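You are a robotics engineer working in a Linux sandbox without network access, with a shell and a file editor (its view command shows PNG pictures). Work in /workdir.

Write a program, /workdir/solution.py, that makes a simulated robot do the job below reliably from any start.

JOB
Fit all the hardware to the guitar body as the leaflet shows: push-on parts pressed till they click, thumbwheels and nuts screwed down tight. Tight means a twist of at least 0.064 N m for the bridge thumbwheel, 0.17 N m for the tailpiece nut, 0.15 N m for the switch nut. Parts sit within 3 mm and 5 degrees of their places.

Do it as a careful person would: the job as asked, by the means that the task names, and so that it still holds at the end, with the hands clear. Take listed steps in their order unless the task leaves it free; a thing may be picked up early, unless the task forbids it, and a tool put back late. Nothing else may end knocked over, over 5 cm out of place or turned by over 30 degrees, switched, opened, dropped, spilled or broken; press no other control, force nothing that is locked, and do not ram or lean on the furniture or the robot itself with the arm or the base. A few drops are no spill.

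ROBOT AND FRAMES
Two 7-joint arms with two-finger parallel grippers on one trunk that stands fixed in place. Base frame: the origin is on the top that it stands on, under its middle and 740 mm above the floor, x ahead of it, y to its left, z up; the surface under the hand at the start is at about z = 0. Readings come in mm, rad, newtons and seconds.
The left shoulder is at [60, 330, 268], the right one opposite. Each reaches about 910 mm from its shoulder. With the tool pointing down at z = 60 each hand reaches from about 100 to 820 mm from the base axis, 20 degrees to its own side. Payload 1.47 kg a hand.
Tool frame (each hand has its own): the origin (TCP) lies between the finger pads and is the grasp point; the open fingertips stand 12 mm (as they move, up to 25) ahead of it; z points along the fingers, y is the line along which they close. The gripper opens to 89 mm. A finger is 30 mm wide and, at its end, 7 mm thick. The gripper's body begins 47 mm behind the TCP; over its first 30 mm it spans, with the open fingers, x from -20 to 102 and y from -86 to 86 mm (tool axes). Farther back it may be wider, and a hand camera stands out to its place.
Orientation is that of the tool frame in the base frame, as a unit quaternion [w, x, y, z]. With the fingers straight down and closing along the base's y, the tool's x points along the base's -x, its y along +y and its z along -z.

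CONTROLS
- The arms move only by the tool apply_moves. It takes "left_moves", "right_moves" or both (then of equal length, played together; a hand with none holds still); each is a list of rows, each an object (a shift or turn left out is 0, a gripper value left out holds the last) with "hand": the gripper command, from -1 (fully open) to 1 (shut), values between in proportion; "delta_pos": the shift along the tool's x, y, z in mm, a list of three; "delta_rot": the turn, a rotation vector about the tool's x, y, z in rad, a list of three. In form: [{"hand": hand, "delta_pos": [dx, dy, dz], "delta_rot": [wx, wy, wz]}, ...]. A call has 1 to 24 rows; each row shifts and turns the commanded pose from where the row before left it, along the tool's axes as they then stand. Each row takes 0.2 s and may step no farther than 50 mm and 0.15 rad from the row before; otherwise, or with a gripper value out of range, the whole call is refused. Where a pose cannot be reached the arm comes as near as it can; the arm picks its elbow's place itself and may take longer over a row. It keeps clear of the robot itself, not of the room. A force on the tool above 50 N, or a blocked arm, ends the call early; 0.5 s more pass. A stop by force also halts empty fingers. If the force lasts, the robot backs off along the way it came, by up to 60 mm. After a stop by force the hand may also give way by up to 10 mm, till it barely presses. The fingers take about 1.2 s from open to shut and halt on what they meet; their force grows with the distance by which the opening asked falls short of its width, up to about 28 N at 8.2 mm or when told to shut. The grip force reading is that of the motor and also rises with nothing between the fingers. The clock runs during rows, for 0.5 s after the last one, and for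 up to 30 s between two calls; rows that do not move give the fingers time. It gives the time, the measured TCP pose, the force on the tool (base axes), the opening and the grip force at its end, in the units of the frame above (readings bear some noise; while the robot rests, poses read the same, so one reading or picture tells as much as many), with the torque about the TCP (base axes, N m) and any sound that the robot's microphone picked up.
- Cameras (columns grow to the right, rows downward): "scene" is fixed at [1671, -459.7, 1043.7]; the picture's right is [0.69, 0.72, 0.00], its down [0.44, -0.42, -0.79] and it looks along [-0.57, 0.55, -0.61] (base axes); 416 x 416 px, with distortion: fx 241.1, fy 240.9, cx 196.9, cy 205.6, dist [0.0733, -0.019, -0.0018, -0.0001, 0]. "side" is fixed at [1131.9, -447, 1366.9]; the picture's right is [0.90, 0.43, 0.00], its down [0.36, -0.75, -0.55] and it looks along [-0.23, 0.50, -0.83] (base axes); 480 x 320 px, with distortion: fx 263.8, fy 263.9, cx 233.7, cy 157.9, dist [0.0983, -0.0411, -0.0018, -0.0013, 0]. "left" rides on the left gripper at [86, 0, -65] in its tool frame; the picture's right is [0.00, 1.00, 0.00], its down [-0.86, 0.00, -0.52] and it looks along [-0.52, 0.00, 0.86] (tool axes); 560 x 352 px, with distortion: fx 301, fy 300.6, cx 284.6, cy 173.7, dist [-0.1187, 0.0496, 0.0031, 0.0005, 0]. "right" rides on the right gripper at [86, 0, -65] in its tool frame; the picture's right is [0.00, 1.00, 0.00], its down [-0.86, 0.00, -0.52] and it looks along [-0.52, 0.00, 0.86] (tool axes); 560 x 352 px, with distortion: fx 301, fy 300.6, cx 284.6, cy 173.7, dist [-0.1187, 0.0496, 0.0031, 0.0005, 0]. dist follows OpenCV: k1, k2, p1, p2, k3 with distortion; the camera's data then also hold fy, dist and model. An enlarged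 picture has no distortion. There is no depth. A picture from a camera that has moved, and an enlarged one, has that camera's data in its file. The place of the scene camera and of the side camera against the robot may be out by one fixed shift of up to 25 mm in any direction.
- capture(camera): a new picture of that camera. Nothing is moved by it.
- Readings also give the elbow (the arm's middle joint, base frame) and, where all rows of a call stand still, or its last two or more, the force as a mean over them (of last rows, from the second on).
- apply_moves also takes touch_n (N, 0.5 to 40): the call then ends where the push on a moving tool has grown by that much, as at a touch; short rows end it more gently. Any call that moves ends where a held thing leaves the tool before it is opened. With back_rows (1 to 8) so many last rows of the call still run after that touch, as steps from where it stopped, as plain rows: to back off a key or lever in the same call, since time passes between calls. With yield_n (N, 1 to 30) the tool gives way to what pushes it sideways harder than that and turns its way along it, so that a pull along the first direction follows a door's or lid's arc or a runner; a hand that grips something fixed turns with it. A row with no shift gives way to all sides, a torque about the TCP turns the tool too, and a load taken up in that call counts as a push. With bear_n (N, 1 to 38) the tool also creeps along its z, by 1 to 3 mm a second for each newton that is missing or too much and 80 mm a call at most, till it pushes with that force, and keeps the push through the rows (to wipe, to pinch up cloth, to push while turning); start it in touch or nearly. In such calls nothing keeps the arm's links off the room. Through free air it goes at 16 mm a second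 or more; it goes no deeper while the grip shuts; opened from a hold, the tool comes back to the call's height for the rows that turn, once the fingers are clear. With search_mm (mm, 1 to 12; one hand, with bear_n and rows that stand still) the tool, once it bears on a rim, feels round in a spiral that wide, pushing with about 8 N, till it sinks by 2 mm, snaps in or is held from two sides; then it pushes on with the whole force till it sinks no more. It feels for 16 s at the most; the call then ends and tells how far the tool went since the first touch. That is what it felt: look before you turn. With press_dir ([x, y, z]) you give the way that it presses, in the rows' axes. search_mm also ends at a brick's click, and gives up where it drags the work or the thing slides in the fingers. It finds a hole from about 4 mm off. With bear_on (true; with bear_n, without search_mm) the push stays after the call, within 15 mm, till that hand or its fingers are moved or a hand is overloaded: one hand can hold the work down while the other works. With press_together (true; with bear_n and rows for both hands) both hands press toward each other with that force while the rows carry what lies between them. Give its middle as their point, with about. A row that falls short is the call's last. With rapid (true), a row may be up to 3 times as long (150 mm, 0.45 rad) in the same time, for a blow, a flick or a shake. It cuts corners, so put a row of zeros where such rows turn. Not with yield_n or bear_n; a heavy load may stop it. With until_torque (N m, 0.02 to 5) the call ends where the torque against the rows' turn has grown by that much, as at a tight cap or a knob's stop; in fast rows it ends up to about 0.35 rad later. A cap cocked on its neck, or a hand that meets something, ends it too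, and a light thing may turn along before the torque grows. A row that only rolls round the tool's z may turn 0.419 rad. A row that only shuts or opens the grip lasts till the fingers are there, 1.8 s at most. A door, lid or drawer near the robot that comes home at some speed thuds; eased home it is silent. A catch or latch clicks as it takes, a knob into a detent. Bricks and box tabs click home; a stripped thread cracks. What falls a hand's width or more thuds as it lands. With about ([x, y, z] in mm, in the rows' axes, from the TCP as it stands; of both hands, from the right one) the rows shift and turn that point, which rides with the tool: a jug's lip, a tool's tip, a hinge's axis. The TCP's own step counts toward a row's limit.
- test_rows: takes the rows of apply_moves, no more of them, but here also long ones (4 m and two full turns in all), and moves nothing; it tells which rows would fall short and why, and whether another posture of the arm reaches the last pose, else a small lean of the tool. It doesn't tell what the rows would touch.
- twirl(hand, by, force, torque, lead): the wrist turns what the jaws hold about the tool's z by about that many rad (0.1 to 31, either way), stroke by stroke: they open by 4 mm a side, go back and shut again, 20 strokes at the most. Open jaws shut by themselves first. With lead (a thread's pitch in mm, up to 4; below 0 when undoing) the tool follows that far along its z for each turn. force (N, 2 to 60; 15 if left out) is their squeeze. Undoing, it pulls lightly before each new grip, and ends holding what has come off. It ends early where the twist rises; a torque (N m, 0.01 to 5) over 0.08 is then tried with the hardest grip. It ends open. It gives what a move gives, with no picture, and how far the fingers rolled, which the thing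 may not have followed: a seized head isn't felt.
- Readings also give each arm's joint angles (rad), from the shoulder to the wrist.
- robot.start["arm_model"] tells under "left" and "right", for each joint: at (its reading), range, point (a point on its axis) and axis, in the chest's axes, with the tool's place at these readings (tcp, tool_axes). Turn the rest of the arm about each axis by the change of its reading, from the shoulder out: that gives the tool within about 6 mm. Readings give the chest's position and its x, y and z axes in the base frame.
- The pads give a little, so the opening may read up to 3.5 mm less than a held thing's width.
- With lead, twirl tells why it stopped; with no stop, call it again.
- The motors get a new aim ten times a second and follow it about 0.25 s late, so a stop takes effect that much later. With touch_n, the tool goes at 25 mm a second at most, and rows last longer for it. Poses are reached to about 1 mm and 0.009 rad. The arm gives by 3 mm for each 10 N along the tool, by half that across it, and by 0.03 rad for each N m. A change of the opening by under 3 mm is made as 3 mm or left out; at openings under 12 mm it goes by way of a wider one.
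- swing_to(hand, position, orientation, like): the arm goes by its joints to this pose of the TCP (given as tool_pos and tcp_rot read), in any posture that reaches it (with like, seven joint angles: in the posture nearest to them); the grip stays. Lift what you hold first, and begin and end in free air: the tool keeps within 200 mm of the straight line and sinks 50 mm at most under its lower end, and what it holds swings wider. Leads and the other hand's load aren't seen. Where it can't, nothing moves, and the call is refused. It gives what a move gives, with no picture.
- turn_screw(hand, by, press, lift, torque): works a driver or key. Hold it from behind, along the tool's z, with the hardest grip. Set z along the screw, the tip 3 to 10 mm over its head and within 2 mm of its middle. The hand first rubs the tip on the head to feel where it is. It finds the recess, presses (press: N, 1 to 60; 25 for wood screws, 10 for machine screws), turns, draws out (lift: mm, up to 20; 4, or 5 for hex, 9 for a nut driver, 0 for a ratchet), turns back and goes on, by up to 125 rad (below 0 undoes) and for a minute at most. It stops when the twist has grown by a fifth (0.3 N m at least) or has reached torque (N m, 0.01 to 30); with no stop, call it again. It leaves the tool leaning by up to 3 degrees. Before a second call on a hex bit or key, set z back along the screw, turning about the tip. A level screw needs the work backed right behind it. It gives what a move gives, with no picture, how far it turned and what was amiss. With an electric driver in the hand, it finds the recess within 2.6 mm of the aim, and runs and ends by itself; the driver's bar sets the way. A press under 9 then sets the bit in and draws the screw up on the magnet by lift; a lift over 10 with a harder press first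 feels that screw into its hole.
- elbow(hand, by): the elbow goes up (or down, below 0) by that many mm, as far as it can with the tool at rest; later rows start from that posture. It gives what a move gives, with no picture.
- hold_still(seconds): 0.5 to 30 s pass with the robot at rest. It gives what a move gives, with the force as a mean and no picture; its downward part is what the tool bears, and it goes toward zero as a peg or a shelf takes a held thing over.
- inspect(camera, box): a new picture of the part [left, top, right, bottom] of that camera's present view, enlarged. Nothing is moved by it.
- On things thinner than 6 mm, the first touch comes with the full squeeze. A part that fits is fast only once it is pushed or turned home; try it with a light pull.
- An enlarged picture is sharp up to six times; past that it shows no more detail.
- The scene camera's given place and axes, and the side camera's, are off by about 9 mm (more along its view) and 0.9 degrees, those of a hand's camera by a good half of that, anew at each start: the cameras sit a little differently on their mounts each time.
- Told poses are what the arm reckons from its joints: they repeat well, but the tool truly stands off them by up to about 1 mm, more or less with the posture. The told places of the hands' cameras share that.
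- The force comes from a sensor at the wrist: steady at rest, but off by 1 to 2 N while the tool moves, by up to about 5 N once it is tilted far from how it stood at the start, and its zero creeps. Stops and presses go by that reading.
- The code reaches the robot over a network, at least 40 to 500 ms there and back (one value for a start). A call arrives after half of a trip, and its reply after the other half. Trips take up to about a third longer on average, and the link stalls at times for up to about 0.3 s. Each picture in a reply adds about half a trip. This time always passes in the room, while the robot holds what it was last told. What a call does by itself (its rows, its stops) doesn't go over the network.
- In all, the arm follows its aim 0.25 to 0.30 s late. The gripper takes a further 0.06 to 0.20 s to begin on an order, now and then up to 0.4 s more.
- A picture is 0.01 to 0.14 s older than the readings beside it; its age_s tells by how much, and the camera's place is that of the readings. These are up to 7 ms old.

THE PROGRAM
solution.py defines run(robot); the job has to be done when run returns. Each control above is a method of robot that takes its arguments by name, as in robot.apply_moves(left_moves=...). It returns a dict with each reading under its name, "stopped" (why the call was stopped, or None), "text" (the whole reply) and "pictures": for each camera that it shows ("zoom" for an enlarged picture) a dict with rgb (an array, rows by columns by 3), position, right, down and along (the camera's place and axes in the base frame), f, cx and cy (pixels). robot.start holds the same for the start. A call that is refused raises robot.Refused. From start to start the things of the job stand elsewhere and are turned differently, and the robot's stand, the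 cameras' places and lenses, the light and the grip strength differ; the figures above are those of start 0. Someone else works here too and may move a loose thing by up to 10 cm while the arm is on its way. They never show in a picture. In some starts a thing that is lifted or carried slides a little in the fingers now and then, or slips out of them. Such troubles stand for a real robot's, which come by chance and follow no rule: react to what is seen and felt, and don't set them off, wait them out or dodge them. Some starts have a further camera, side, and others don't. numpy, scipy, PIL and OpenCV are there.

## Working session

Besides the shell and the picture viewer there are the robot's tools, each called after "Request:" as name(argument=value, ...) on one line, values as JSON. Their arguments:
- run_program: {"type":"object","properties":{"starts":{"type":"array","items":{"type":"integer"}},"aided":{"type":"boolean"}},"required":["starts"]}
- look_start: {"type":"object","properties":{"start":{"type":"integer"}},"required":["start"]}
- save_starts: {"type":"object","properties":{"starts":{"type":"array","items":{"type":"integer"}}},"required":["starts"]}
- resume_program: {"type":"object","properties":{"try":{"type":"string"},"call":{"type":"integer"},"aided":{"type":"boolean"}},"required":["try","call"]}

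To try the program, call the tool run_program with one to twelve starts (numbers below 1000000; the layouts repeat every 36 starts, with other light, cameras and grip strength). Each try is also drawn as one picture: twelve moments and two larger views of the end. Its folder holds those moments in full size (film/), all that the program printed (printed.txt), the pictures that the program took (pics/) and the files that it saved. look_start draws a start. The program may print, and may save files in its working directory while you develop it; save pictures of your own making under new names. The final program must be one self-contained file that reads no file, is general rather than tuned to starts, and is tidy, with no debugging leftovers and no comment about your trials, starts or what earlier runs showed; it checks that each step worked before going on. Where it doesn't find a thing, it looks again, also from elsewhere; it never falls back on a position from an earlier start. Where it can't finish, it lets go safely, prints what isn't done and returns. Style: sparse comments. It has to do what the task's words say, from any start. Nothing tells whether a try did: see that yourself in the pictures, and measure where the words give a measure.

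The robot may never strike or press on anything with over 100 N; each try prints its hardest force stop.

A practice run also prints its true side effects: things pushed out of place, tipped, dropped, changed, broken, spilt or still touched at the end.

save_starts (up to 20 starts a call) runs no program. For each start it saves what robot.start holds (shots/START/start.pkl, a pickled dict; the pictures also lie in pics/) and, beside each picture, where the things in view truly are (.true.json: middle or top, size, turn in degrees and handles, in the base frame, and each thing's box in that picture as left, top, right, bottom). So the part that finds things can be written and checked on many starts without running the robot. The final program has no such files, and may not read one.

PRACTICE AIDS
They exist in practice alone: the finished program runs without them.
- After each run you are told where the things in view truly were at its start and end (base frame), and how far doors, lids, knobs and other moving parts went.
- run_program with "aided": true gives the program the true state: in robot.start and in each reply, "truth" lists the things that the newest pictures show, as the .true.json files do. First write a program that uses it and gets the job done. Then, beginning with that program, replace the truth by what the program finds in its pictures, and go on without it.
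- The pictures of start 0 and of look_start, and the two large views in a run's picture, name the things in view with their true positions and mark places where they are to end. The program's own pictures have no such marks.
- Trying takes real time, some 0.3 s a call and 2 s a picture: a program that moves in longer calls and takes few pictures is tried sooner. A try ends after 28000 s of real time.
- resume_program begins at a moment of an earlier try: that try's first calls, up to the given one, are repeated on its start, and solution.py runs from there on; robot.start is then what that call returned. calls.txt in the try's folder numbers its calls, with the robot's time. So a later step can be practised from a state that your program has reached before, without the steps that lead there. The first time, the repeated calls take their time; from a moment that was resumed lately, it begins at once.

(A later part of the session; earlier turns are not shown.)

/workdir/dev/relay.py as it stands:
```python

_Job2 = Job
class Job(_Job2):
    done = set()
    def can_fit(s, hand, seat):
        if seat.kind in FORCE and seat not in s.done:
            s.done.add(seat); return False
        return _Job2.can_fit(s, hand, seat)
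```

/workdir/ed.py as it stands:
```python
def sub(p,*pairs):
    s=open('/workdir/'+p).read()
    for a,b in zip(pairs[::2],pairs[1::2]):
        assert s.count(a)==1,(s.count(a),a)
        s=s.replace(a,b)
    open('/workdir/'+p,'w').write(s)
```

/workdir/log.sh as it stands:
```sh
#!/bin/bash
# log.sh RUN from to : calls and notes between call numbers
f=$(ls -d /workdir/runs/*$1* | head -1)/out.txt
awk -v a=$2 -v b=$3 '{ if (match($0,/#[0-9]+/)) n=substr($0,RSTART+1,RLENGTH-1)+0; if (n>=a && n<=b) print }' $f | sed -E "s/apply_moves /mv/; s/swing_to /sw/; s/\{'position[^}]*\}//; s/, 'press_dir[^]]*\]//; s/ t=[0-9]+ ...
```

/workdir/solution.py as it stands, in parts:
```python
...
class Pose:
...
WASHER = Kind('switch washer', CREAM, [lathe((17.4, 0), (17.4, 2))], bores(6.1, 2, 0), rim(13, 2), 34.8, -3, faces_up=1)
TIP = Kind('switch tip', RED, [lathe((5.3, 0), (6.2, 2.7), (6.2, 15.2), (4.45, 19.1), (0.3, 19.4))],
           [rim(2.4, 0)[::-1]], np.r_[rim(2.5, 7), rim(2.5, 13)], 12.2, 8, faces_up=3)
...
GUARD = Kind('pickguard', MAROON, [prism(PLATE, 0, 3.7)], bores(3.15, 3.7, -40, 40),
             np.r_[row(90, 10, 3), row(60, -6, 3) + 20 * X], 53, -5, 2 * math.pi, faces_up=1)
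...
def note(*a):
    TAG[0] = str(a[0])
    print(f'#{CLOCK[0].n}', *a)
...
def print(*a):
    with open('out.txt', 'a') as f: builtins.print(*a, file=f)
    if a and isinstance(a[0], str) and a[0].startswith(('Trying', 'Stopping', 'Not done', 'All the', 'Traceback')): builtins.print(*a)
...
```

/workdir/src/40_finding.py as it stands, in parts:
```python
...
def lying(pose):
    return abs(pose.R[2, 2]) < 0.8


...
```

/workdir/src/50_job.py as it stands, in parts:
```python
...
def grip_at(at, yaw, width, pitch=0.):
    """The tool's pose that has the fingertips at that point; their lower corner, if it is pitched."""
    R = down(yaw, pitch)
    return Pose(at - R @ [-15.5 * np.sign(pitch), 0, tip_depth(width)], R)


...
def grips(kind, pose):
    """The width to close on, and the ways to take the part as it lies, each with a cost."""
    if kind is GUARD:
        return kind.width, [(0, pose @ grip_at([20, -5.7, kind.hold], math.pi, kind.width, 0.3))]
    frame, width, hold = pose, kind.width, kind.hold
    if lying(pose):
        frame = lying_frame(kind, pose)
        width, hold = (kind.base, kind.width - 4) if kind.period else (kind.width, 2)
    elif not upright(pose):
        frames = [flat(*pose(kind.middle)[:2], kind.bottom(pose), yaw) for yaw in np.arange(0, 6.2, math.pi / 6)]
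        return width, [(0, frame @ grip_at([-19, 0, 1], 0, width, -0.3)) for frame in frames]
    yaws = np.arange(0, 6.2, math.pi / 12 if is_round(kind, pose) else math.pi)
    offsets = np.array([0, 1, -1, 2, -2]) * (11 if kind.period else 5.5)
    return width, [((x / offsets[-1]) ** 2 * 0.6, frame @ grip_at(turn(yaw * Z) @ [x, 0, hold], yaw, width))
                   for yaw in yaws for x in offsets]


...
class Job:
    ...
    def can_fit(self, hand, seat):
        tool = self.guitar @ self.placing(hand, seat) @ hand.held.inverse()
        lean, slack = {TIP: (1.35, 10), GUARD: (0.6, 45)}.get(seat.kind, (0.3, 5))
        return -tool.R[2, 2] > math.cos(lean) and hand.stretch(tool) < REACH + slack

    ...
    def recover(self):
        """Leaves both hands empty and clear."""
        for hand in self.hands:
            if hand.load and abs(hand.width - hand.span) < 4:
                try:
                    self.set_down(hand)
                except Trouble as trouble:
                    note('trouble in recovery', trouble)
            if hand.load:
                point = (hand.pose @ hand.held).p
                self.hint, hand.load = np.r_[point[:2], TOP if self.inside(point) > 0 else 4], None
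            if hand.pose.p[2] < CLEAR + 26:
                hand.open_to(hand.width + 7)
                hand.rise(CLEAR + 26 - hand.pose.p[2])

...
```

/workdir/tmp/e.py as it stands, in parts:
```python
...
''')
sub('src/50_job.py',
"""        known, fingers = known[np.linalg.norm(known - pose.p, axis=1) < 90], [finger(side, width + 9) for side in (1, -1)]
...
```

```bash
cd /workdir; cat src/40_finding.py
```

```text
# ---------------------------------------------------------------- finding things

BENCH_LEVELS = (0, 8, 18)  # the table, the boards and their pegs
GUITAR_LEVELS = (26, TOP, 50)  # the cavities' floors, the top and the parts on it


def rough_guitar(views):
    """Where the guitar's outline best encloses what is blue-green in the views."""
    cell, votes, best = 4., [], (-1.,)
    x, y = np.meshgrid(np.arange(200, 860, cell), np.arange(-500, 500, cell))
    grid = np.dstack([x, y, np.full_like(x, TOP)])
    for view in views:
        seen = view.shows(grid.reshape(-1, 3)).reshape(x.shape)
        r, g, b = np.moveaxis(view.colours(grid) + 10, -1, 0)
        teal = np.log((g + b) / r)
        low, high = np.percentile(teal[seen], [30, 97])
        votes.append(seen * np.clip(4 * (teal - low) / (high - low) - 1.5, -1, 1))
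    votes = np.mean(votes, 0).astype(np.float32)
    for yaw in np.arange(0, 2 * math.pi, 0.05):
        outline = flat(0, 0, 0, yaw)(raised(BODY, 0))[:, :2] / cell + 60
        mask = cv2.fillPoly(np.zeros((121, 121), np.float32), [outline.round().astype(np.int32)], 1)
        score = cv2.filter2D(votes, -1, 2 * mask - cv2.dilate(mask, np.ones((13, 13))), borderType=cv2.BORDER_CONSTANT)
        best = max(best, (score.max(), x.flat[score.argmax()], y.flat[score.argmax()], 0., yaw))
    return flat(*best[1:])


def calibrate(hand, centre):
    """Finds how the camera truly sits on the hand, from the guitar seen all round and from the fingers.

    Returns the guitar's pose, or None if the pictures don't show it."""
    def mount(x):
        pose = Pose().nudged(x)
        return Pose(pose.p, pose.R * [1, 1, 1 - x[6] / 100])

    views, ends, outward = [], [], hand.azimuth(centre) + math.pi
    hand.white = np.ones(3)
    for spin, pitch, away in ((-2.4, 0, 300), (-1.2, 0, 270), (0, 0.45, 340), (2.4, 0.15, 280), (1.2, 0.3, 240)):
        hand.travel(hand.facing(centre, down(outward + spin, pitch), away))
        views.append(hand.look())
    guess = rough_guitar(views)
    sights = [(v, GUITAR, lambda x, v=v, i=i: (guess.nudged(x[:6] + x[13 + 6 * i:19 + 6 * i]), v.told @ mount(x[6:])))
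              for i, v in enumerate(views)]
    spread = [15, 15, 0, 0, 0, 5] + [8, 8, 8, 1.5, 1.5, 1.5]
    x, support = fit(sights, np.zeros(43), spread + [0] * 31, (24, 16, 10, 6, 3))
    if support.mean() < 0.6:
        return None
    hand.mount = mount(x[6:])
    hand.travel(hand.eased(Pose(guess([0, -35, 220]), down(outward, 0.3))))
    for width in (20, 45, 89):
        hand.open_to(width)
        shape = finger_ends(hand.width)
        view = hand.zoom(hand.pose(shape.P))
        ends.append((view, shape, lambda x, v=view, tool=hand.pose: (tool, v.told @ mount(x[6:]))))
        view.covers = []
    x, _ = fit(sights + ends, x, spread + [1] + [0.5, 0.5, 0.5, 0.1, 0.1, 0.1] * 5, (16, 10, 5, 3, 3))
    hand.mount, guitar = mount(x[6:]), guess.nudged(x[:6])
    beside = guitar(raised(BODY[np.abs(BODY[:, 0]) < 130] * [1, 1.25], 0))
    grey = np.concatenate([v.colours(beside[v.shows(beside)]) for v in views if v.shows(beside).any()]) + 1
    hand.white = np.median(grey / grey.mean(1, keepdims=True), 0)
    return guitar


class Chart:
    """A picture laid out on one level, with its edges sorted into eight directions."""

    CELL = 1.25

    def __init__(self, view, centre, half, z):
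        self.view, self.z = view, z
        n = math.ceil(half / self.CELL)
        steps = np.arange(-n, n + 1) * self.CELL
        self.corner = np.array(centre[:2]) + steps[0]
        self.grid = np.stack([*np.meshgrid(steps + centre[0], steps + centre[1]), np.full((len(steps),) * 2, z)], -1)
        self.seen = view.shows(self.grid.reshape(-1, 3)).reshape(self.grid.shape[:2])
        smooth = cv2.GaussianBlur(view.rgb, (0, 0), max(0.3, 0.4 * view.scale(np.r_[centre[:2], z])))
        rgb = view.pixels(view.project(self.grid), smooth)
        light = np.sqrt(rgb.mean(2) / 100 + 0.25)
        gx, gy = cv2.Sobel(rgb, -1, 1, 0) / 4, cv2.Sobel(rgb, -1, 0, 1) / 4
        xx, yy, xy = (gx * gx).sum(2), (gy * gy).sum(2), (gx * gy).sum(2)
        self.edges = (xx + yy) / (xx + yy + (20 * light) ** 2) * self.seen
        across = np.arctan2(2 * xy, xx - yy) / 2
        self.layers = np.array([cv2.GaussianBlur(self.edges * (np.cos(across - k * math.pi / 8) ** 8 - 0.27) / 0.73,
                                                 (0, 0), 0.8) for k in range(8)], np.float32)

    def cast(self, points):
        """The cells in which these points appear."""
        eye = self.view.camera.p
        return ((eye + (points - eye) * (self.z - eye[2]) / (points[..., 2:] - eye[2]))[..., :2] - self.corner) / self.CELL

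    def match(self, shape, pose, reach):
        """How well the shape's edges match for each shift of up to `reach` cells."""
        index = shape.visible(pose.inverse()(self.view.camera.p))
        weight = np.cumsum(shape.weight[index])
        index = index[np.searchsorted(weight, (np.arange(64) + 0.5) / 64 * weight[-1])]
        at = self.cast(pose(shape.P[index]))
        dx, dy = (self.cast(pose(shape.P[index] + 0.1 * shape.T[index])) - at).T
        layer = np.round(np.arctan2(dx, -dy) / math.pi * 8).astype(int) % 8
        windows = np.lib.stride_tricks.sliding_window_view(self.layers, (2 * reach + 1,) * 2, (1, 2))
        j, i = (at.round().astype(int) - reach).clip(0, windows.shape[1] - 1).T
        return windows[layer, i, j].mean(0)


def matches(kind, view, centre, radius, rolls=(0,), count=3):
    """The poses round `centre`, on its level, in which the part's edges show best, with their scores."""
    chart = Chart(view, centre, radius + kind.radius + kind.height + 5, centre[2] + kind.height / 2)
    reach, found = math.ceil(radius / Chart.CELL), []
    for roll in rolls:
        rest = kind.resting(roll)
        period = 2 * math.pi if abs(math.sin(roll)) > 0.5 else kind.period
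        yaws = np.linspace(0, period, max(1, math.ceil(period * max(kind.radius, 14) / 4.5)), endpoint=False)
        scores = np.array([chart.match(kind.shape, flat(*centre, yaw) @ rest, reach) for yaw in yaws])
        best = scores.max(0)
        i, j = np.nonzero((best == ndimage.maximum_filter(best, 11)) & (best > 0.2))
        for k in np.argsort(-best[i, j])[:count]:
            shift = np.array([j[k] - reach, i[k] - reach, 0]) * Chart.CELL
            found.append((best[i[k], j[k]], flat(*(centre + shift), yaws[scores[:, i[k], j[k]].argmax()]) @ rest))
    return sorted(found, key=lambda f: -f[0])


def candidates(kind, view, centre, radius, rolls):
    """Likely poses of the part round `centre`, each with its merit by shape and colour."""
    found = []
    for _, pose in matches(kind, view, centre, radius, rolls):
        pose, support = align(kind.shape, [view], pose, [3, 3, 5, 0, 0, 0 if is_round(kind, pose) else 5], (6, 4, 3))
        support *= math.sqrt(view.share(kind.shape, pose))
        found.append((support * (0.3 + 0.7 * kind.likeness([view], pose)), pose))
    return sorted(found, key=lambda f: -f[0])


class Patch:
    """A square of one level in a picture, and what seems to lie there."""

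    def __init__(self, view, centre):
        self.view, self.centre, self.found = view, centre, {}

    def candidates(self, kind, rolls=(0,)):
        if (kind, rolls) not in self.found:
            self.found[kind, rolls] = candidates(kind, self.view, self.centre, 58, rolls)
        return self.found[kind, rolls]


def sightings(kind, patches, rolls):
    """Spots where the part may lie, with their merits; these are less where it is a piece of a larger part."""
    large = [(merit, patch.view, pose.inverse(), other.planes) for other in LARGE if other.radius > 1.3 * kind.radius
             for patch in patches for merit, pose in patch.candidates(other) if merit > 0.65]
    for patch in patches:
        eye = patch.view.camera.p
        for merit, pose in patch.candidates(kind, rolls):
            middle = pose(kind.middle)
            piece = any(better > merit + 0.03 and view is patch.view and hidden(back([2 * middle - eye]), back(eye), planes)[0]
                        for better, view, back, planes in large)
            yield merit - 0.3 * piece - 0.1 * (not upright(pose)), middle - kind.middle


def upright(pose):
    return pose.R[2, 2] > 0.8


def lying(pose):
    return abs(pose.R[2, 2]) < 0.8


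def is_round(kind, pose):
    return not kind.period and not lying(pose)


def settle(kind, views, guess, levels):
    """The best fit in two views, for a guess from the first, whatever the part lies or leans on."""
    core = kind.base / 2 * Z
    eye, middle, axes = views[0].camera.p, guess(core), turn(heading(guess.R[:, 0]) * Z)
    starts, spread = [(level, np.zeros(3)) for level in levels], [3, 3, 2, 0, 0, 0]
    if kind.period:
        broad = kind.width > 30
        starts += [(levels[0], way * lean) for way in (1, -1) for lean in [0.06 * i * Y for i in range(1, 6)] + [0.18 * X] * broad]
        spread[3:] = 6 * broad, 6, 6
    elif lying(guess):
        spread[3:] = 3, 0, 15
    elif not upright(guess):
        starts += [(level, lean) for level in levels for lean in raised(circle(0.27, n=5), 0)]
        spread[3:] = 10, 10, 0
    if lying(guess):
        starts += [(level, math.pi * Z) for level in levels]
    fits = []
    for level, spin in starts:
        R = turn(axes @ spin) @ guess.R
        z = level - ((kind.points - core) @ R[2]).min()
        at = eye + (middle - eye) * (z - eye[2]) / (middle - eye)[2]
        pose, _ = align(kind.shape, views, Pose(at - R @ core, R), spread, axes=axes)
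        # The arm errs a little differently at each view.
        fits.append((pose, np.mean([align(kind.shape, [view], pose, [1, 1, 0, 0, 0, 0], (6, 3))[1] for view in views])))
    pose, support = max(fits, key=lambda f: f[1] - 0.03 * (slant(f[0], guess) > 0.06))
    level = min(levels, key=lambda z: abs(z - kind.bottom(pose)))
    if slant(pose, guess) < (0.3 if lying(guess) and not kind.period else 0.06) and abs(level - kind.bottom(pose)) < 3.5:
        R = turn(np.cross(pose.R @ guess.R[2], Z)) @ pose.R
        pose = Pose(pose(kind.middle) - R @ kind.middle, R)
        pose, _ = align(kind.shape, views[1:], pose.shifted((level - kind.bottom(pose)) * Z), [3, 3, 0, 0, 0, spread[5]])
    return pose, support


def slant(a, b):
    """The angle between what points up in a part at two poses."""
    return math.acos(min(1., a.R[2] @ b.R[2]))


def identify(kind, views, guesses, levels):
    """The part's pose if both views bear it out, better than any of its lookalikes; else None."""
    def merit(kind, guess):
        pose, support = settle(kind, views, guess, levels)
        support *= math.sqrt(max(view.share(kind.shape, pose) for view in views))
        return support * (0.55 + 0.45 * kind.likeness(views, pose)), pose

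    own, pose = max((merit(kind, guess) for guess in guesses), key=lambda f: f[0] + 0.05 * upright(f[1]))
    rivals = [k for group in LOOKALIKES if kind in group for k in group if k is not kind]
    others = [merit(k, flat(*pose(kind.middle) - k.middle, heading(pose.R[:, 0])))[0] for k in rivals]
    note('identify', kind.name, round(own, 2), np.round(others, 2), pose(kind.middle), 'tilt', round(slant(pose, Pose()), 2))
    faint = kind is NUT and upright(pose)  # its sides mirror what it stands on
    return pose if own > max([0.52 if faint else 0.62] + others) else None


def washer_near(view, kind, pose):
    """The poses of the washer if it is by this part: it lies high on its peg and may overhang it."""
    found = candidates(WASHER, view, np.r_[pose.p[:2], 18], kind.radius + 22, (0,))
    return [Pose([*washer.p[:2], 18]) for merit, washer in found[:1] if merit > 0.7 and kind is not WASHER]
```

```bash
cd /workdir; cat src/10_vision.py
```

```text
import copy
import math

import cv2
import numpy as np
from scipy import ndimage
from scipy.interpolate import CubicSpline
from scipy.optimize import least_squares
from scipy.spatial import ConvexHull
from scipy.spatial.transform import Rotation

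X, Y, Z = np.eye(3)


# ---------------------------------------------------------------- geometry

def turn(vector):
    return cv2.Rodrigues(np.asarray(vector, float))[0]


def turn_vector(R):
    return Rotation.from_matrix(R).as_rotvec()


def unit(v):
    v = np.asarray(v, float)
    return v / np.maximum(np.linalg.norm(v, axis=-1, keepdims=True), 1e-9)


def wrap(angle, period=2 * math.pi):
    return (angle + period / 2) % period - period / 2


def heading(v):
    return math.atan2(v[1], v[0])


def distance(a, b):
    return float(np.linalg.norm(np.subtract(a, b)))


class Pose:
    def __init__(self, p=(0, 0, 0), R=np.eye(3)):
        self.p, self.R = np.array(p, float), np.array(R, float)

    def __call__(self, points):
        return np.asarray(points, float) @ self.R.T + self.p

    def __matmul__(self, other):
        return Pose(self(other.p), self.R @ other.R)

    def inverse(self):
        return Pose(-self.p @ self.R, self.R.T)

    def shifted(self, by):
        return Pose(self.p + by, self.R)

    def nudged(self, x):
        """Shifted by x[:3] mm and turned by x[3:] hundredths of a radian."""
        return Pose(self.p + x[:3], turn(np.asarray(x[3:6]) / 100) @ self.R)


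def flat(x, y, z=0., yaw=0.):
    return Pose([x, y, z], turn(yaw * Z))


def circle(r, at=(0, 0), n=28):
    a = np.arange(n) * 2 * math.pi / n
    return np.c_[np.cos(a), np.sin(a)] * r + at


def oblong(w, h, r=0., at=(0, 0)):
    corners = np.array([[1, 1], [-1, 1], [-1, -1], [1, -1]]) * [w / 2 - r, h / 2 - r]
    if not r:
        return corners + at
    a = np.linspace(0, math.pi / 2, 6) + np.arange(4)[:, None] * math.pi / 2
    points = (corners[:, None] + r * np.stack([np.cos(a), np.sin(a)], -1)).reshape(-1, 2)
    return points[np.linalg.norm(points - np.roll(points, 1, 0), axis=1) > 1e-6] + at


def curve(knots, n, closed=True):
    knots = np.reshape(knots, (-1, 2)).astype(float)
    if closed:
        knots = np.r_[knots, knots[:1]]
    s = np.r_[0, np.cumsum(np.linalg.norm(np.diff(knots, axis=0), axis=1))]
    spline = CubicSpline(s, knots, bc_type='periodic' if closed else 'natural')
    return spline(np.linspace(0, s[-1], n, endpoint=not closed))


def raised(outline, z):
    return np.c_[outline, np.full(len(outline), float(z))]


def prism(outline, low, high):
    return np.r_[raised(outline, low), raised(outline, high)]


def lathe(*profile, at=(0, 0)):
    return np.concatenate([raised(circle(r, at), z) for r, z in profile])


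def faces(points):
    return np.unique(ConvexHull(points).equations.round(6), axis=0)


def hidden(points, eye, planes, margin=-0.05):
    """Whether the convex body with these planes stands between the points and the eye."""
    start = points @ planes[:, :3].T + planes[:, 3] - margin
    slope = (eye - points) @ planes[:, :3].T
    t = -start / np.where(np.abs(slope) < 1e-9, 1e-9, slope)
    return np.where(slope < 0, t, 0).max(1).clip(0) < np.where(slope >= 0, t, 1).min(1).clip(None, 1)


class Shape:
    """The edges of convex solids and of lines drawn on faces, as points with tangents."""

    def __init__(self, solids=(), loops=(), rims=(), step=1.5, keep=None):
        self.planes, edges = [], []
        for points in solids:
            hull = ConvexHull(points)
            normal = hull.equations[:, :3]
            self.planes.append(faces(points))
            for i, corners in enumerate(hull.simplices):
                for k, j in enumerate(hull.neighbors[i]):
                    bend = normal[i] @ normal[j]
                    if j > i and bend < 0.9999:
                        edges.append((*points[np.delete(corners, k)], normal[i], normal[j], bend < 0.87, 1))
        for loop in loops:
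            normal = unit(np.cross(loop - loop[0], np.roll(loop, -1, 0) - loop[0]).sum(0))
            weight = 2 if np.ptp(loop, axis=0).max() < 20 else 1
            edges += [(a, b, normal, normal, True, weight) for a, b in zip(loop, np.roll(loop, -1, 0))]
        for rim in rims:
            edges += [(a, b, Z, unit(np.cross(b - a, Z)), False, 1) for a, b in zip(rim, rim[1:])]
        rows = []
        for a, b, n1, n2, sharp, weight in edges:
            length = distance(a, b)
            n = max(1, round(length / step))
            for s in (np.arange(n) + 0.5) / n:
                rows.append(np.r_[a + s * (b - a), (b - a) / length, n1, n2, sharp, weight * min(1, length / step)])
        rows = np.array([r for r in rows if keep is None or keep(r[:3])])
        self.P, self.T, self.N1, self.N2 = np.split(rows[:, :12], 4, axis=1)
        self.sharp, self.weight = rows[:, 12] > 0, rows[:, 13]

    def visible(self, eye):
        f1, f2 = (((eye - self.P) * n).sum(1) > 0 for n in (self.N1, self.N2))
        index = np.flatnonzero(np.where(self.sharp, f1 | f2, f1 ^ f2))
        for planes in self.planes:
            index = index[~hidden(self.P[index], eye, planes)]
        return index


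# ---------------------------------------------------------------- pictures

class View:
    """A picture; `mount` is the camera's true pose in the frame that the robot tells for it."""

    def __init__(self, picture, mount=Pose(), covers=(), white=1.):
        u, _, vt = np.linalg.svd(np.array([picture[k] for k in ('right', 'down', 'along')], float).T)
        self.told = Pose(picture['position'], u @ vt)
        self.camera = self.told @ mount
        self.rgb = cv2.GaussianBlur((picture['rgb'] / white).astype(np.float32), (0, 0), 0.8)
        self.f = np.array([picture['f'], picture.get('fy', picture['f'])])
        self.c = np.array([picture['cx'], picture['cy']])
        self.k = np.array(picture.get('dist', np.zeros(5)), float)
        self.size = np.array(self.rgb.shape[1::-1])
        self.grey = np.median(self.rgb[::4, ::4].mean(2))
        self.covers = list(covers)

    def project(self, points, camera=None):
        camera = camera or self.camera
        d = (np.asarray(points, float) - camera.p) @ camera.R
        xy = d[..., :2] / np.maximum(d[..., 2:], 1.)
        if self.k.any():
            x, y = np.moveaxis(xy.clip(-2, 2), -1, 0)
            k1, k2, p1, p2, k3 = self.k
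            r2 = x * x + y * y
            g = 1 + r2 * (k1 + r2 * (k2 + r2 * k3))
            xy = np.stack([x * g + 2 * p1 * x * y + p2 * (r2 + 2 * x * x),
                           y * g + p1 * (r2 + 2 * y * y) + 2 * p2 * x * y], -1)
        return xy * self.f + self.c

    def on_level(self, uv, z):
        uv = np.asarray(uv, float)
        K = np.array([[self.f[0], 0, self.c[0]], [0, self.f[1], self.c[1]], [0, 0, 1]])
        xy = cv2.undistortPoints(uv.reshape(-1, 1, 2), K, self.k).reshape(uv.shape)
        ray = np.concatenate([xy, np.ones_like(xy[..., :1])], -1) @ np.linalg.inv(self.camera.R)
        return self.camera.p + ray * (z - self.camera.p[2]) / ray[..., 2:]

    def pixels(self, uv, image=None):
        image = self.rgb if image is None else image
        grid = np.asarray(uv, np.float32).reshape(len(uv), -1, 2)
        values = cv2.remap(image, grid, None, cv2.INTER_LINEAR, borderMode=cv2.BORDER_REPLICATE)
        return values.reshape(np.shape(uv)[:-1] + image.shape[2:])

    def colours(self, points):
        return self.pixels(self.project(points))

    def shows(self, points, border=3):
        uv = self.project(points)
        ok = ((uv > border) & (uv < self.size - 1 - border)).all(-1)
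        for pose, planes, margin in self.covers:
            back = pose.inverse()
            ok[ok] = ~hidden(back(points[ok]), back(self.camera.p), planes, margin)
        return ok

    def share(self, shape, pose):
        """How much of the shape's edges is in plain view."""
        return self.shows(pose(shape.P[shape.visible(pose.inverse()(self.camera.p))])).mean()

    def scale(self, point):
        """Pixels to the millimetre at that point."""
        return self.f[0] / max(20., (point - self.camera.p) @ self.camera.R[:, 2])


def edge_peaks(view, uv, normal, reach):
    """Offsets and strengths of the colour edges that cross each normal within `reach` pixels."""
    steps = np.arange(-reach - 2, reach + 3)
    along = normal[:, ::-1] * [1, -1]
    line = uv[:, None] + steps[:, None] * normal[:, None]
    profile = sum(view.pixels(line + s * along[:, None]) for s in (-1.5, 0, 1.5)) / 3
    g = np.linalg.norm(profile[:, 2:] - profile[:, :-2], axis=2) / np.sqrt(profile[:, 1:-1].mean(2) / 100 + 0.25)
    a, b, c = g[:, :-2], g[:, 1:-1], g[:, 2:]
    peak = (b > a) & (b >= c)
    offset = steps[2:-2] + np.where(peak, 0.5 * (a - c) / np.minimum(a - 2 * b + c, -1e-6), 0)
    return offset, peak * b ** 2 / (b ** 2 + 64) * np.sqrt(b / (b.max(1, keepdims=True) + 1e-6))


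def backing(normal, weight, borne):
    """The share of the edges that a picture bears out; little if those all run one way, like a board's."""
    found, modelled = (normal.T * weight * borne) @ normal, (normal.T * weight) @ normal + np.eye(2) / 2
    return math.sqrt(max(0, np.linalg.det(found) / np.linalg.det(modelled)))


def fit(sights, x0, spread, reaches):
    """Moves the parameters x till modelled edges lie on the pictures' edges.

    A sight is (view, shape, place), where place(x) gives the poses of the shape and of the
    camera. Returns x and, for each sight, the share of its edges that the picture bears out."""
    x, free = np.array(x0, float), np.flatnonzero(spread)
    prior = 1 / np.asarray(spread, float)[free] ** 2
    support = np.zeros(len(sights))
    for reach in reaches:
        blocks = []
        for number, (view, shape, place) in enumerate(sights):
            pose, view.camera = place(x)
            index = shape.visible(pose.inverse()(view.camera.p))
            index = index[view.shows(pose(shape.P[index]))]
            if len(index) < 5:
                continue
            P = shape.P[index]
            uv = view.project(pose(P))
            normal = unit(view.project(pose(P + 0.1 * shape.T[index])) - uv)[:, ::-1] * [1, -1]
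            J = np.zeros((len(P), len(free)))
            for column, i in enumerate(free):
                moved, camera = place(x + 0.01 * (np.arange(len(x)) == i))
                J[:, column] = ((view.project(moved(P), camera) - uv) * normal).sum(1) / 0.01
            blocks.append((J, *edge_peaks(view, uv, normal, reach), normal, shape.weight[index], np.full(len(P), number)))
        if not blocks:
            break
        J, offset, strength, normal, weight, owner = (np.concatenate(b) for b in zip(*blocks))
        dx = np.zeros(len(free))
        for sigma in np.geomspace(reach / 2, max(0.8, reach / 6), 6):
            w = strength * np.exp(-0.5 * ((offset - (J @ dx)[:, None]) / sigma) ** 2)
            total = w.sum(1)
            target = (w * offset).sum(1) / (total + 1e-12)
            w = weight * total / (total + 0.15) / (sigma ** 2 + 1)
            dx = np.linalg.solve(J.T @ (w[:, None] * J) + np.diag(prior),
                                 J.T @ (w * target) - prior * (x - x0)[free])
        x[free] += dx
        borne = (strength * np.exp(-0.5 * ((offset - (J @ dx)[:, None]) / 1.5) ** 2)).max(1)
        support = np.array([backing(normal[mine], weight[mine], borne[mine]) for mine in owner == np.c_[:len(sights)]])
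    for view, _, place in sights:
        view.camera = place(x)[1]
    return x, support


def align(shape, views, pose, spread, reaches=(12, 6, 3), axes=np.eye(3)):
    """The pose near the given one that suits the views best, and the support for it.

    `spread` tells how far it may shift along the axes and turn about them."""
    def moved(x):
        return pose.nudged(np.r_[axes @ x[:3], axes @ x[3:]])

    x, support = fit([(v, shape, lambda x, camera=v.camera: (moved(x), camera)) for v in views], np.zeros(6), spread, reaches)
    return moved(x), float(support.mean())
```

```bash
cd /workdir; cp -r src tmp/src025; python3 - <<'EOF'
from ed import sub
sub('src/50_job.py',
"""    frame, width, hold = pose, kind.width, kind.hold
    if lying(pose):""",
"""    frame, width, hold = pose, kind.width, kind.hold
    if kind is WASHER and abs(pose.p[2] - PEG) > 4:  # level pads ride up over it, their corners don't
        return width, [(0, grip_at(pose(hold * Z), yaw, width, 0.3)) for yaw in np.arange(0, 6.2, math.pi / 12)]
    if lying(pose):""",
"""{TIP: (1.35, 10), GUARD: (0.6, 45)}""", """{TIP: (1.35, 10), GUARD: (0.6, 45), WASHER: (0.6, 15)}""",
"""                    note('trouble in recovery', trouble)""", """                    print(f'Letting go: {trouble}.')""")
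sub('src/40_finding.py',
"""BENCH_LEVELS = (0, 8, 18)  # the table, the boards and their pegs""",
"""PEG = 18
BENCH_LEVELS = (0, 8, PEG)  # the table, the boards and their pegs""",
"np.r_[pose.p[:2], 18]", "np.r_[pose.p[:2], PEG]",
"Pose([*washer.p[:2], 18])", "Pose([*washer.p[:2], PEG])")
EOF
./mk.sh; python3 -m pyflakes solution.py 2>&1 | head; awk 'length>120' solution.py | wc -l; awk 'length>120 {print FILENAME": "FNR": "length}' src/*.py | grep -v zzz | head -50; ./mk.sh 'ONLY=[11]; FORCE=[WASHER]' dev/relay.py
```

```text
python3.13: No module named pyflakes
15
src/10_vision.py: 257: 122
src/10_vision.py: 284: 126
src/30_models.py: 92: 128
src/30_models.py: 138: 121
src/30_models.py: 146: 122
src/30_models.py: 150: 125
src/40_finding.py: 91: 123
src/40_finding.py: 153: 127
src/40_finding.py: 177: 131
src/40_finding.py: 196: 121
src/40_finding.py: 199: 121
src/40_finding.py: 218: 125
src/50_job.py: 161: 185
src/50_job.py: 257: 129
src/50_job.py: 260: 199
src/50_job.py: 390: 123
src/50_job.py: 405: 121
src/50_job.py: 412: 183
src/50_job.py: 440: 151
src/50_job.py: 494: 134
```

Request:
run_program(starts=[94,95,105,72])

```text
start 94: the program ran to its end; ended at 186 s after 120 calls; force stops 0; side effects: none; picture: runs/026_start94/film.png
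truly, at the start (base frame, mm): guitar body middle [527.0, -81.0, 35.0], turned 90.0 degrees; saddle bridge middle [359.0, 148.0, 7.0], turned -86.0 degrees; tailpiece middle [452.0, 341.0, 15.0], turned 159.0 degrees; switch washer middle [520.0, 205.0, 19.0], turned 90.0 degrees; black pickup middle [637.0, -354.0, 22.0], turned 171.0 degrees; pickup ring middle [512.0, -369.0, 12.0], turned 87.0 degrees; cream pickup middle [613.0, -461.0, 22.0], turned 82.0 degrees; pickup ring middle [513.0, -483.0, 12.0], turned -139.0 degrees; bridge thumbwheel middle [520.0, 265.0, 12.0], turned 90.0 degrees; tailpiece nut middle [464.0, 205.0, 16.0], turned 90.0 degrees; bridge thumbwheel middle [520.0, 323.0, 12.0], turned 90.0 degrees; tailpiece nut middle [464.0, 261.0, 16.0], turned 90.0 degrees; volume knob middle [608.0, 200.0, 17.0], turned -155.0 degrees; volume knob middle [510.0, 379.0, 9.0], turned -104.0 degrees; tone knob middle [634.0, 413.0, 9.0], turned -49.0 degrees; tone knob middle [581.0, 416.0, 9.0], turned 11.0 degrees
truly, at the end (base frame, mm): guitar body middle [527.0, -81.0, 35.0], turned 90.0 degrees; saddle bridge middle [359.0, 148.0, 7.0], turned -86.0 degrees; tailpiece middle [452.0, 341.0, 15.0], turned 159.0 degrees; switch washer middle [436.0, 47.0, 43.0], turned 165.0 degrees; black pickup middle [637.0, -354.0, 22.0], turned 171.0 degrees; pickup ring middle [512.0, -369.0, 12.0], turned 87.0 degrees; cream pickup middle [613.0, -461.0, 22.0], turned 82.0 degrees; pickup ring middle [513.0, -483.0, 12.0], turned -139.0 degrees; bridge thumbwheel middle [520.0, 265.0, 12.0], turned 90.0 degrees; tailpiece nut middle [464.0, 205.0, 16.0], turned 90.0 degrees; tailpiece nut middle [464.0, 261.0, 16.0], turned 90.0 degrees; pickguard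 middle [416.0, -409.0, 20.0], turned 90.0 degrees; pickup board middle [520.0, -415.0, 9.0], turned 90.0 degrees; fittings board middle [520.0, 265.0, 12.0], turned 90.0 degrees; guitar leaflet middle [200.0, -75.0, 133.0], turned 90.0 degrees
Trying again: the switch washer was not gripped.
Not done: thumbwheel not fitted; thumbwheel not fitted; tailpiece not fitted; tailpiece nut not fitted; tailpiece nut not fitted; bridge not fitted; cream pickup not fitted; black pickup not fitted; pickup ring not fitted; pickup ring not fitted; pickguard not fitted; switch nut not fitted; switch tip not fitted; black knob not fitted; black knob not fitted; orange knob not fitted; orange knob not fitted.

start 95: the program ran to its end; ended at 178 s after 103 calls; force stops 0; side effects: none; picture: runs/026_start95/film.png
truly, at the start (base frame, mm): guitar body middle [515.0, -76.0, 35.0], turned 90.0 degrees; saddle bridge middle [403.0, 193.0, 16.0], turned -14.0 degrees; tailpiece middle [438.0, 327.0, 15.0], turned 90.0 degrees; switch washer middle [520.0, 205.0, 19.0], turned 90.0 degrees; black pickup middle [613.0, -369.0, 22.0], turned 96.0 degrees; pickup ring middle [512.0, -369.0, 12.0], turned 87.0 degrees; cream pickup middle [613.0, -461.0, 22.0], turned 82.0 degrees; pickup ring middle [500.0, -508.0, 12.0], turned 172.0 degrees; bridge thumbwheel middle [520.0, 265.0, 12.0], turned 90.0 degrees; tailpiece nut middle [464.0, 205.0, 16.0], turned 90.0 degrees; bridge thumbwheel middle [524.0, 343.0, 12.0], turned -1.0 degrees; tailpiece nut middle [455.0, 262.0, 16.0], turned 14.0 degrees; volume knob middle [449.0, 403.0, 9.0], turned 138.0 degrees; volume knob middle [606.0, 359.0, 17.0], turned 67.0 degrees; tone knob middle [573.0,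 313.0, 17.0], turned -32.0 degrees; tone knob middle [575.0, 205.0, 17.0], turned 90.0 degrees
truly, at the end (base frame, mm): guitar body middle [515.0, -76.0, 35.0], turned 90.0 degrees; saddle bridge middle [403.0, 193.0, 16.0], turned -14.0 degrees; tailpiece middle [438.0, 327.0, 15.0], turned 90.0 degrees; switch washer middle [424.0, 53.0, 43.0], turned 150.0 degrees; black pickup middle [613.0, -369.0, 22.0], turned 96.0 degrees; pickup ring middle [512.0, -369.0, 12.0], turned 87.0 degrees; cream pickup middle [613.0, -461.0, 22.0], turned 82.0 degrees; pickup ring middle [500.0, -508.0, 12.0], turned 172.0 degrees; tailpiece nut middle [464.0, 205.0, 16.0], turned 90.0 degrees; tailpiece nut middle [455.0, 262.0, 16.0], turned 14.0 degrees; pickguard middle [416.0, -409.0, 20.0], turned 90.0 degrees; pickup board middle [520.0, -415.0, 9.0], turned 90.0 degrees; fittings board middle [520.0, 265.0, 12.0], turned 90.0 degrees; guitar leaflet middle [219.0, -52.0, 133.0], turned 82.0 degrees
Not done: thumbwheel not fitted; thumbwheel not fitted; tailpiece not fitted; tailpiece nut not fitted; tailpiece nut not fitted; bridge not fitted; cream pickup not fitted; black pickup not fitted; pickup ring not fitted; pickup ring not fitted; pickguard not fitted; switch nut not fitted; switch tip not fitted; black knob not fitted; black knob not fitted; orange knob not fitted; orange knob not fitted.

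start 105: the program ran to its end; ended at 182 s after 105 calls; force stops 0; side effects: none; picture: runs/026_start105/film.png
truly, at the start (base frame, mm): guitar body middle [525.0, -65.0, 35.0], turned 89.0 degrees; saddle bridge middle [367.0, 197.0, 14.0], turned -123.0 degrees; tailpiece middle [438.0, 327.0, 15.0], turned 90.0 degrees; switch washer middle [520.0, 205.0, 19.0], turned 90.0 degrees; black pickup middle [660.0, -355.0, 22.0], turned 4.0 degrees; pickup ring middle [515.0, -366.0, 12.0], turned 87.0 degrees; cream pickup middle [616.0, -457.0, 22.0], turned 82.0 degrees; pickup ring middle [501.0, -496.0, 12.0], turned 8.0 degrees; bridge thumbwheel middle [484.0, 215.0, 12.0], turned -1.0 degrees; tailpiece nut middle [441.0, 222.0, 16.0], turned -2.0 degrees; bridge thumbwheel middle [520.0, 323.0, 12.0], turned 90.0 degrees; tailpiece nut middle [464.0, 261.0, 16.0], turned 90.0 degrees; volume knob middle [547.0, 414.0, 9.0], turned -161.0 degrees; volume knob middle [618.0, 339.0, 17.0], turned -162.0 degrees; tone knob middle [425.0, 418.0, 9.0], turned 129.0 degrees; tone knob middle [637.0, 239.0, 17.0], turned 107.0 degrees
truly, at the end (base frame, mm): guitar body middle [525.0, -65.0, 35.0], turned 89.0 degrees; saddle bridge middle [367.0, 197.0, 14.0], turned -123.0 degrees; tailpiece middle [438.0, 327.0, 15.0], turned 90.0 degrees; switch washer middle [436.0, 65.0, 43.0], turned 102.0 degrees; black pickup middle [660.0, -355.0, 22.0], turned 4.0 degrees; pickup ring middle [515.0, -366.0, 12.0], turned 87.0 degrees; cream pickup middle [616.0, -457.0, 22.0], turned 82.0 degrees; pickup ring middle [501.0, -496.0, 12.0], turned 8.0 degrees; bridge thumbwheel middle [484.0, 215.0, 12.0], turned -1.0 degrees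; tailpiece nut middle [441.0, 222.0, 16.0], turned -2.0 degrees; tailpiece nut middle [464.0, 261.0, 16.0], turned 90.0 degrees; tone knob middle [425.0, 418.0, 9.0], turned 129.0 degrees; pickguard middle [420.0, -406.0, 20.0], turned 90.0 degrees; pickup board middle [523.0, -412.0, 9.0], turned 90.0 degrees; fittings board middle [520.0, 265.0, 12.0], turned 90.0 degrees
Not done: thumbwheel not fitted; thumbwheel not fitted; tailpiece not fitted; tailpiece nut not fitted; tailpiece nut not fitted; bridge not fitted; cream pickup not fitted; black pickup not fitted; pickup ring not fitted; pickup ring not fitted; pickguard not fitted; switch nut not fitted; switch tip not fitted; black knob not fitted; black knob not fitted; orange knob not fitted; orange knob not fitted.

start 72: the program ran to its end; ended at 155 s after 103 calls; force stops 0; side effects: none; picture: runs/026_start72/film.png
truly, at the start (base frame, mm): guitar body middle [539.0, -35.0, 35.0], turned 93.0 degrees; saddle bridge middle [337.0, 300.0, 7.0], turned -180.0 degrees; tailpiece middle [438.0, 377.0, 15.0], turned 90.0 degrees; switch washer middle [520.0, 255.0, 19.0], turned 90.0 degrees; black pickup middle [659.0, -312.0, 22.0], turned -19.0 degrees; pickup ring middle [512.0, -319.0, 12.0], turned 87.0 degrees; cream pickup middle [613.0, -411.0, 22.0], turned 82.0 degrees; pickup ring middle [498.0, -441.0, 12.0], turned -167.0 degrees; bridge thumbwheel middle [520.0, 315.0, 12.0], turned 90.0 degrees; tailpiece nut middle [420.0, 266.0, 16.0], turned 131.0 degrees; bridge thumbwheel middle [534.0, 379.0, 12.0], turned 34.0 degrees; tailpiece nut middle [463.0, 264.0, 16.0], turned -105.0 degrees; volume knob middle [583.0, 264.0, 17.0], turned -42.0 degrees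; volume knob middle [398.0, 461.0, 9.0], turned 62.0 degrees; tone knob middle [616.0, 346.0, 17.0], turned -65.0 degrees; tone knob middle [609.0, 473.0, 9.0], turned -96.0 degrees
truly, at the end (base frame, mm): guitar body middle [539.0, -35.0, 35.0], turned 93.0 degrees; saddle bridge middle [337.0, 300.0, 7.0], turned -180.0 degrees; tailpiece middle [438.0, 377.0, 15.0], turned 90.0 degrees; switch washer middle [442.0, 89.0, 43.0], turned 140.0 degrees; black pickup middle [659.0, -312.0, 22.0], turned -19.0 degrees; pickup ring middle [512.0, -319.0, 12.0], turned 87.0 degrees; cream pickup middle [613.0, -411.0, 22.0], turned 82.0 degrees; pickup ring middle [498.0, -441.0, 12.0], turned -167.0 degrees; bridge thumbwheel middle [520.0, 315.0, 12.0], turned 90.0 degrees; tailpiece nut middle [420.0, 266.0, 16.0], turned 131.0 degrees; bridge thumbwheel middle [534.0, 379.0, 12.0], turned 33.0 degrees; tailpiece nut middle [462.0, 264.0, 16.0], turned -105.0 degrees; volume knob middle [582.0, 264.0, 17.0], turned -42.0 degrees; volume knob middle [398.0, 461.0, 9.0], turned 62.0 degrees; tone knob middle [616.0, 346.0, 17.0], turned -65.0 degrees; tone knob middle [609.0, 473.0, 9.0], turned -96.0 degrees
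Not done: thumbwheel not fitted; thumbwheel not fitted; tailpiece not fitted; tailpiece nut not fitted; tailpiece nut not fitted; bridge not fitted; cream pickup not fitted; black pickup not fitted; pickup ring not fitted; pickup ring not fitted; pickguard not fitted; switch nut not fitted; switch tip not fitted; black knob not fitted; black knob not fitted; orange knob not fitted; orange knob not fitted.
```

```bash
cd /workdir; ./log.sh 026_start94 50 125 | grep -v "^ #[0-9]* sw" | head -90
```

```text
#53 == switch washer [128. 90. 42.2]
#53 lead switch washer [520.83 205.29 19.64] 0.95
#55 above [(np.float64(0.98),([520.,204.,22.]))]
#55 grip own 0.0 crowd 0.01 clash 0.0 strain 0.05 roll -1.04
 #56 mvl p=[471.9,218.5,184.6] F=[0.0,0.2,-0.5] w=45.4 
 #58 mvl p=[520.8,203.8,114.4] F=[0.0,0.3,0.0] w=45.4 
#59 identify switch washer 0.94 [] [520.38 205.83 19. ] tilt 0.0
#59 grip own 0.0 crowd 0.01 clash 0.0 strain 0.05 roll -1.05
 #60 mvl p=[520.5,204.1,114.5] F=[0.0,0.3,0.2] w=45.4 
 #61 mvl p=[520.5,205.9,114.3] F=[-0.4,0.5,-0.2] w=45.4 
 #62 mvl p=[520.9,206.2,73.3] F=[-0.4,0.0,-0.1] w=45.4 
 #63 mvl T p=[520.8,206.2,40.0] F=[0.2,-0.2,0.5] w=45.4 
 #64 mvl p=[520.3,205.8,40.0] F=[0.4,-0.4,0.8] w=34.9 g=27.4 
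 #65 mvl p=[519.7,205.9,110.4] F=[-0.1,0.4,0.1] w=34.9 g=27.9 
 #66 mvl p=[449.0,-90.5,110.3] F=[0.2,0.9,-0.4] w=34.9 g=27.6 
#67 guitar [526.14 -80.6 0.47] 89.87 support 0.86
 #68 mvl p=[445.0,-90.4,76.0] F=[-0.3,-0.2,0.5] w=34.9 g=28.0 
 #69 mvl T p=[446.4,-90.5,67.8] F=[-0.2,0.4,0.8] w=34.9 g=28.2 STOP:row 9 touch 
#69 set down 45.751070124697904
 #70 mvl p=[446.4,-90.5,67.7] F=[-0.2,0.1,0.3] w=41.0 
 #71 mvl p=[446.4,-90.5,67.7] F=[-0.3,0.3,0.2] w=41.0 
 #72 mvl p=[445.9,-90.4,122.2] F=[-0.3,-0.4,0.2] w=41.0 
 #73 mvl p=[445.8,-90.5,165.2] F=[-0.6,0.0,-0.1] w=41.0 
#75 above [(np.float64(0.84),([447.,-91.,46.]))]
#75 grip own 0 crowd 0.74 clash 0.0 strain 0.0 roll 0.04
 #76 mvl p=[411.4,-53.1,207.6] F=[0.4,-0.2,-0.4] w=44.3 
 #78 mvl p=[447.1,-92.6,114.3] F=[-0.1,-0.1,0.1] w=44.3 
#79 identify switch washer 0.84 [] [446.46 -90.59 43. ] tilt 0.0
#79 grip own 0 crowd 0.54 clash 1.0 strain 0.0 roll 0.04
 #80 mvl p=[446.9,-92.2,114.0] F=[-0.3,-0.1,0.3] w=44.3 
 #81 mvl p=[452.2,-95.2,114.7] F=[-0.2,0.4,-0.1] w=44.3 
 #82 mvl T p=[451.2,-97.1,70.0] F=[0.2,0.0,0.4] w=44.3 STOP:row 16 touch 
 #83 mvl p=[451.1,-96.8,70.0] F=[0.5,-0.2,2.8] w=44.3 
 #84 mvl p=[451.1,-96.6,72.2] F=[-0.2,0.2,2.8] w=0.0 g=14.7 STOP:row 1 the held thing left the tool 
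Trying again: the switch washer was not gripped.
 #85 mvl p=[451.5,-97.0,73.1] F=[0.1,0.2,4.2] w=7.6 
 #86 mvl p=[450.9,-96.6,112.8] F=[0.1,-0.1,-0.6] w=7.9 
 #87 mvl p=[412.3,-53.1,207.1] F=[-0.3,0.1,0.2] w=7.9 
#88 above [(np.float64(0.82),([449.,-93.,46.]))]
#88 grip own 0 crowd 0.46 clash 0.0 strain 0.01 roll -0.48
 #89 mvl p=[412.4,-53.3,206.8] F=[0.0,-0.2,0.2] w=44.6 
 #91 mvl p=[449.3,-93.2,114.4] F=[0.4,0.1,0.0] w=44.6 
#92 identify switch washer 0.73 [] [449.41 -92.23 43. ] tilt 0.0
#92 grip own 0 crowd 0.46 clash 1.33 strain 0.01 roll -0.48
 #93 mvl p=[449.3,-93.1,114.7] F=[-0.2,-0.2,0.0] w=44.6 
 #94 mvl p=[451.7,-99.6,114.6] F=[-0.2,0.3,0.3] w=44.6 
 #95 mvl T p=[452.2,-99.1,69.8] F=[0.3,0.0,0.6] w=44.6 STOP:row 16 touch 
 #96 mvl p=[452.3,-99.4,69.9] F=[0.3,-0.7,2.6] w=45.4 
 #97 mvl p=[452.4,-99.4,70.0] F=[-0.4,0.9,5.9] w=43.2 
 #98 mvl p=[451.1,-100.1,71.0] F=[-3.1,0.9,7.2] w=34.9 g=27.6 
 #99 mvl p=[451.3,-98.9,113.2] F=[-0.3,-0.3,-0.4] w=34.9 g=9.2 
 #100 mvl p=[443.4,43.1,116.8] F=[0.1,0.2,0.0] w=34.9 g=27.5 
#102 held [ 1.4 0.02 -0.48] -0.0 0.84 [ 2.54 0.05 -1.48] 0.01 0.86
#102 guitar [526.22 -80.37 0.38] 90.06 support 0.86
 #103 mvl p=[442.5,44.5,107.7] F=[-0.3,-0.2,-0.5] w=34.9 g=27.8 
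 #104 mvl p=[441.7,43.6,101.4] F=[-0.3,0.1,0.6] w=34.9 g=28.0 
 #105 mvl T p=[442.8,43.3,70.9] F=[-1.4,0.4,2.9] w=34.9 g=27.8 
#105 probe [0. 0.] off [1.17 0.32] proud -10.7
 #106 mvl p=[442.8,43.3,70.9] F=[-0.1,-0.3,0.1] w=34.9 g=27.5 
 #107 mvl p=[442.6,43.4,70.9] F=[-0.3,-0.1,-0.1] w=42.1 
 #108 mvl p=[442.0,43.9,113.9] F=[0.4,-0.1,-0.2] w=42.1 
 #109 mvl p=[435.8,47.1,113.8] F=[-0.2,-0.1,-0.2] w=42.1 
 #110 mvl p=[436.2,47.0,114.0] F=[-0.4,0.0,-0.3] w=16.9 
 #111 mvl p=[436.3,47.6,74.8] F=[-0.2,-0.7,0.4] w=16.9 
 #112 mvl T p=[436.8,47.4,70.2] F=[-0.3,-0.1,0.7] w=16.9 STOP:row 6 touch 
 #113 mvl p=[436.4,47.5,70.0] F=[-0.5,0.5,8.2] w=16.9 
#113 pressed 9 heard False proud 0.8
 #114 mvl p=[436.4,48.1,70.1] F=[0.2,-1.0,2.6] w=17.3 
 #115 mvl p=[436.0,47.7,70.6] F=[-0.2,-0.3,-0.1] w=16.9 
 #116 mvl p=[435.5,48.0,114.3] F=[0.0,-0.2,-0.5] w=16.9 
 #117 mvl p=[435.6,47.9,114.2] F=[0.1,-0.2,-0.3] w=60.1 
#118 guitar [525.66 -80.47 0.18] 89.95 support 0.82
#118 check proud [-0.03 -0.3 -0.37] support 0.84 colour 0.58
 #119 mvl p=[436.3,48.0,165.1] F=[0.0,-0.3,0.6] w=60.1 
Not done: thumbwheel not fitted; thumbwheel not fitted; tailpiece not fitted; tailpiece nut not fitted; tailpiece nut not fitted; bridge not fitted; cream pickup not fitted; black pickup not fitted; p
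```

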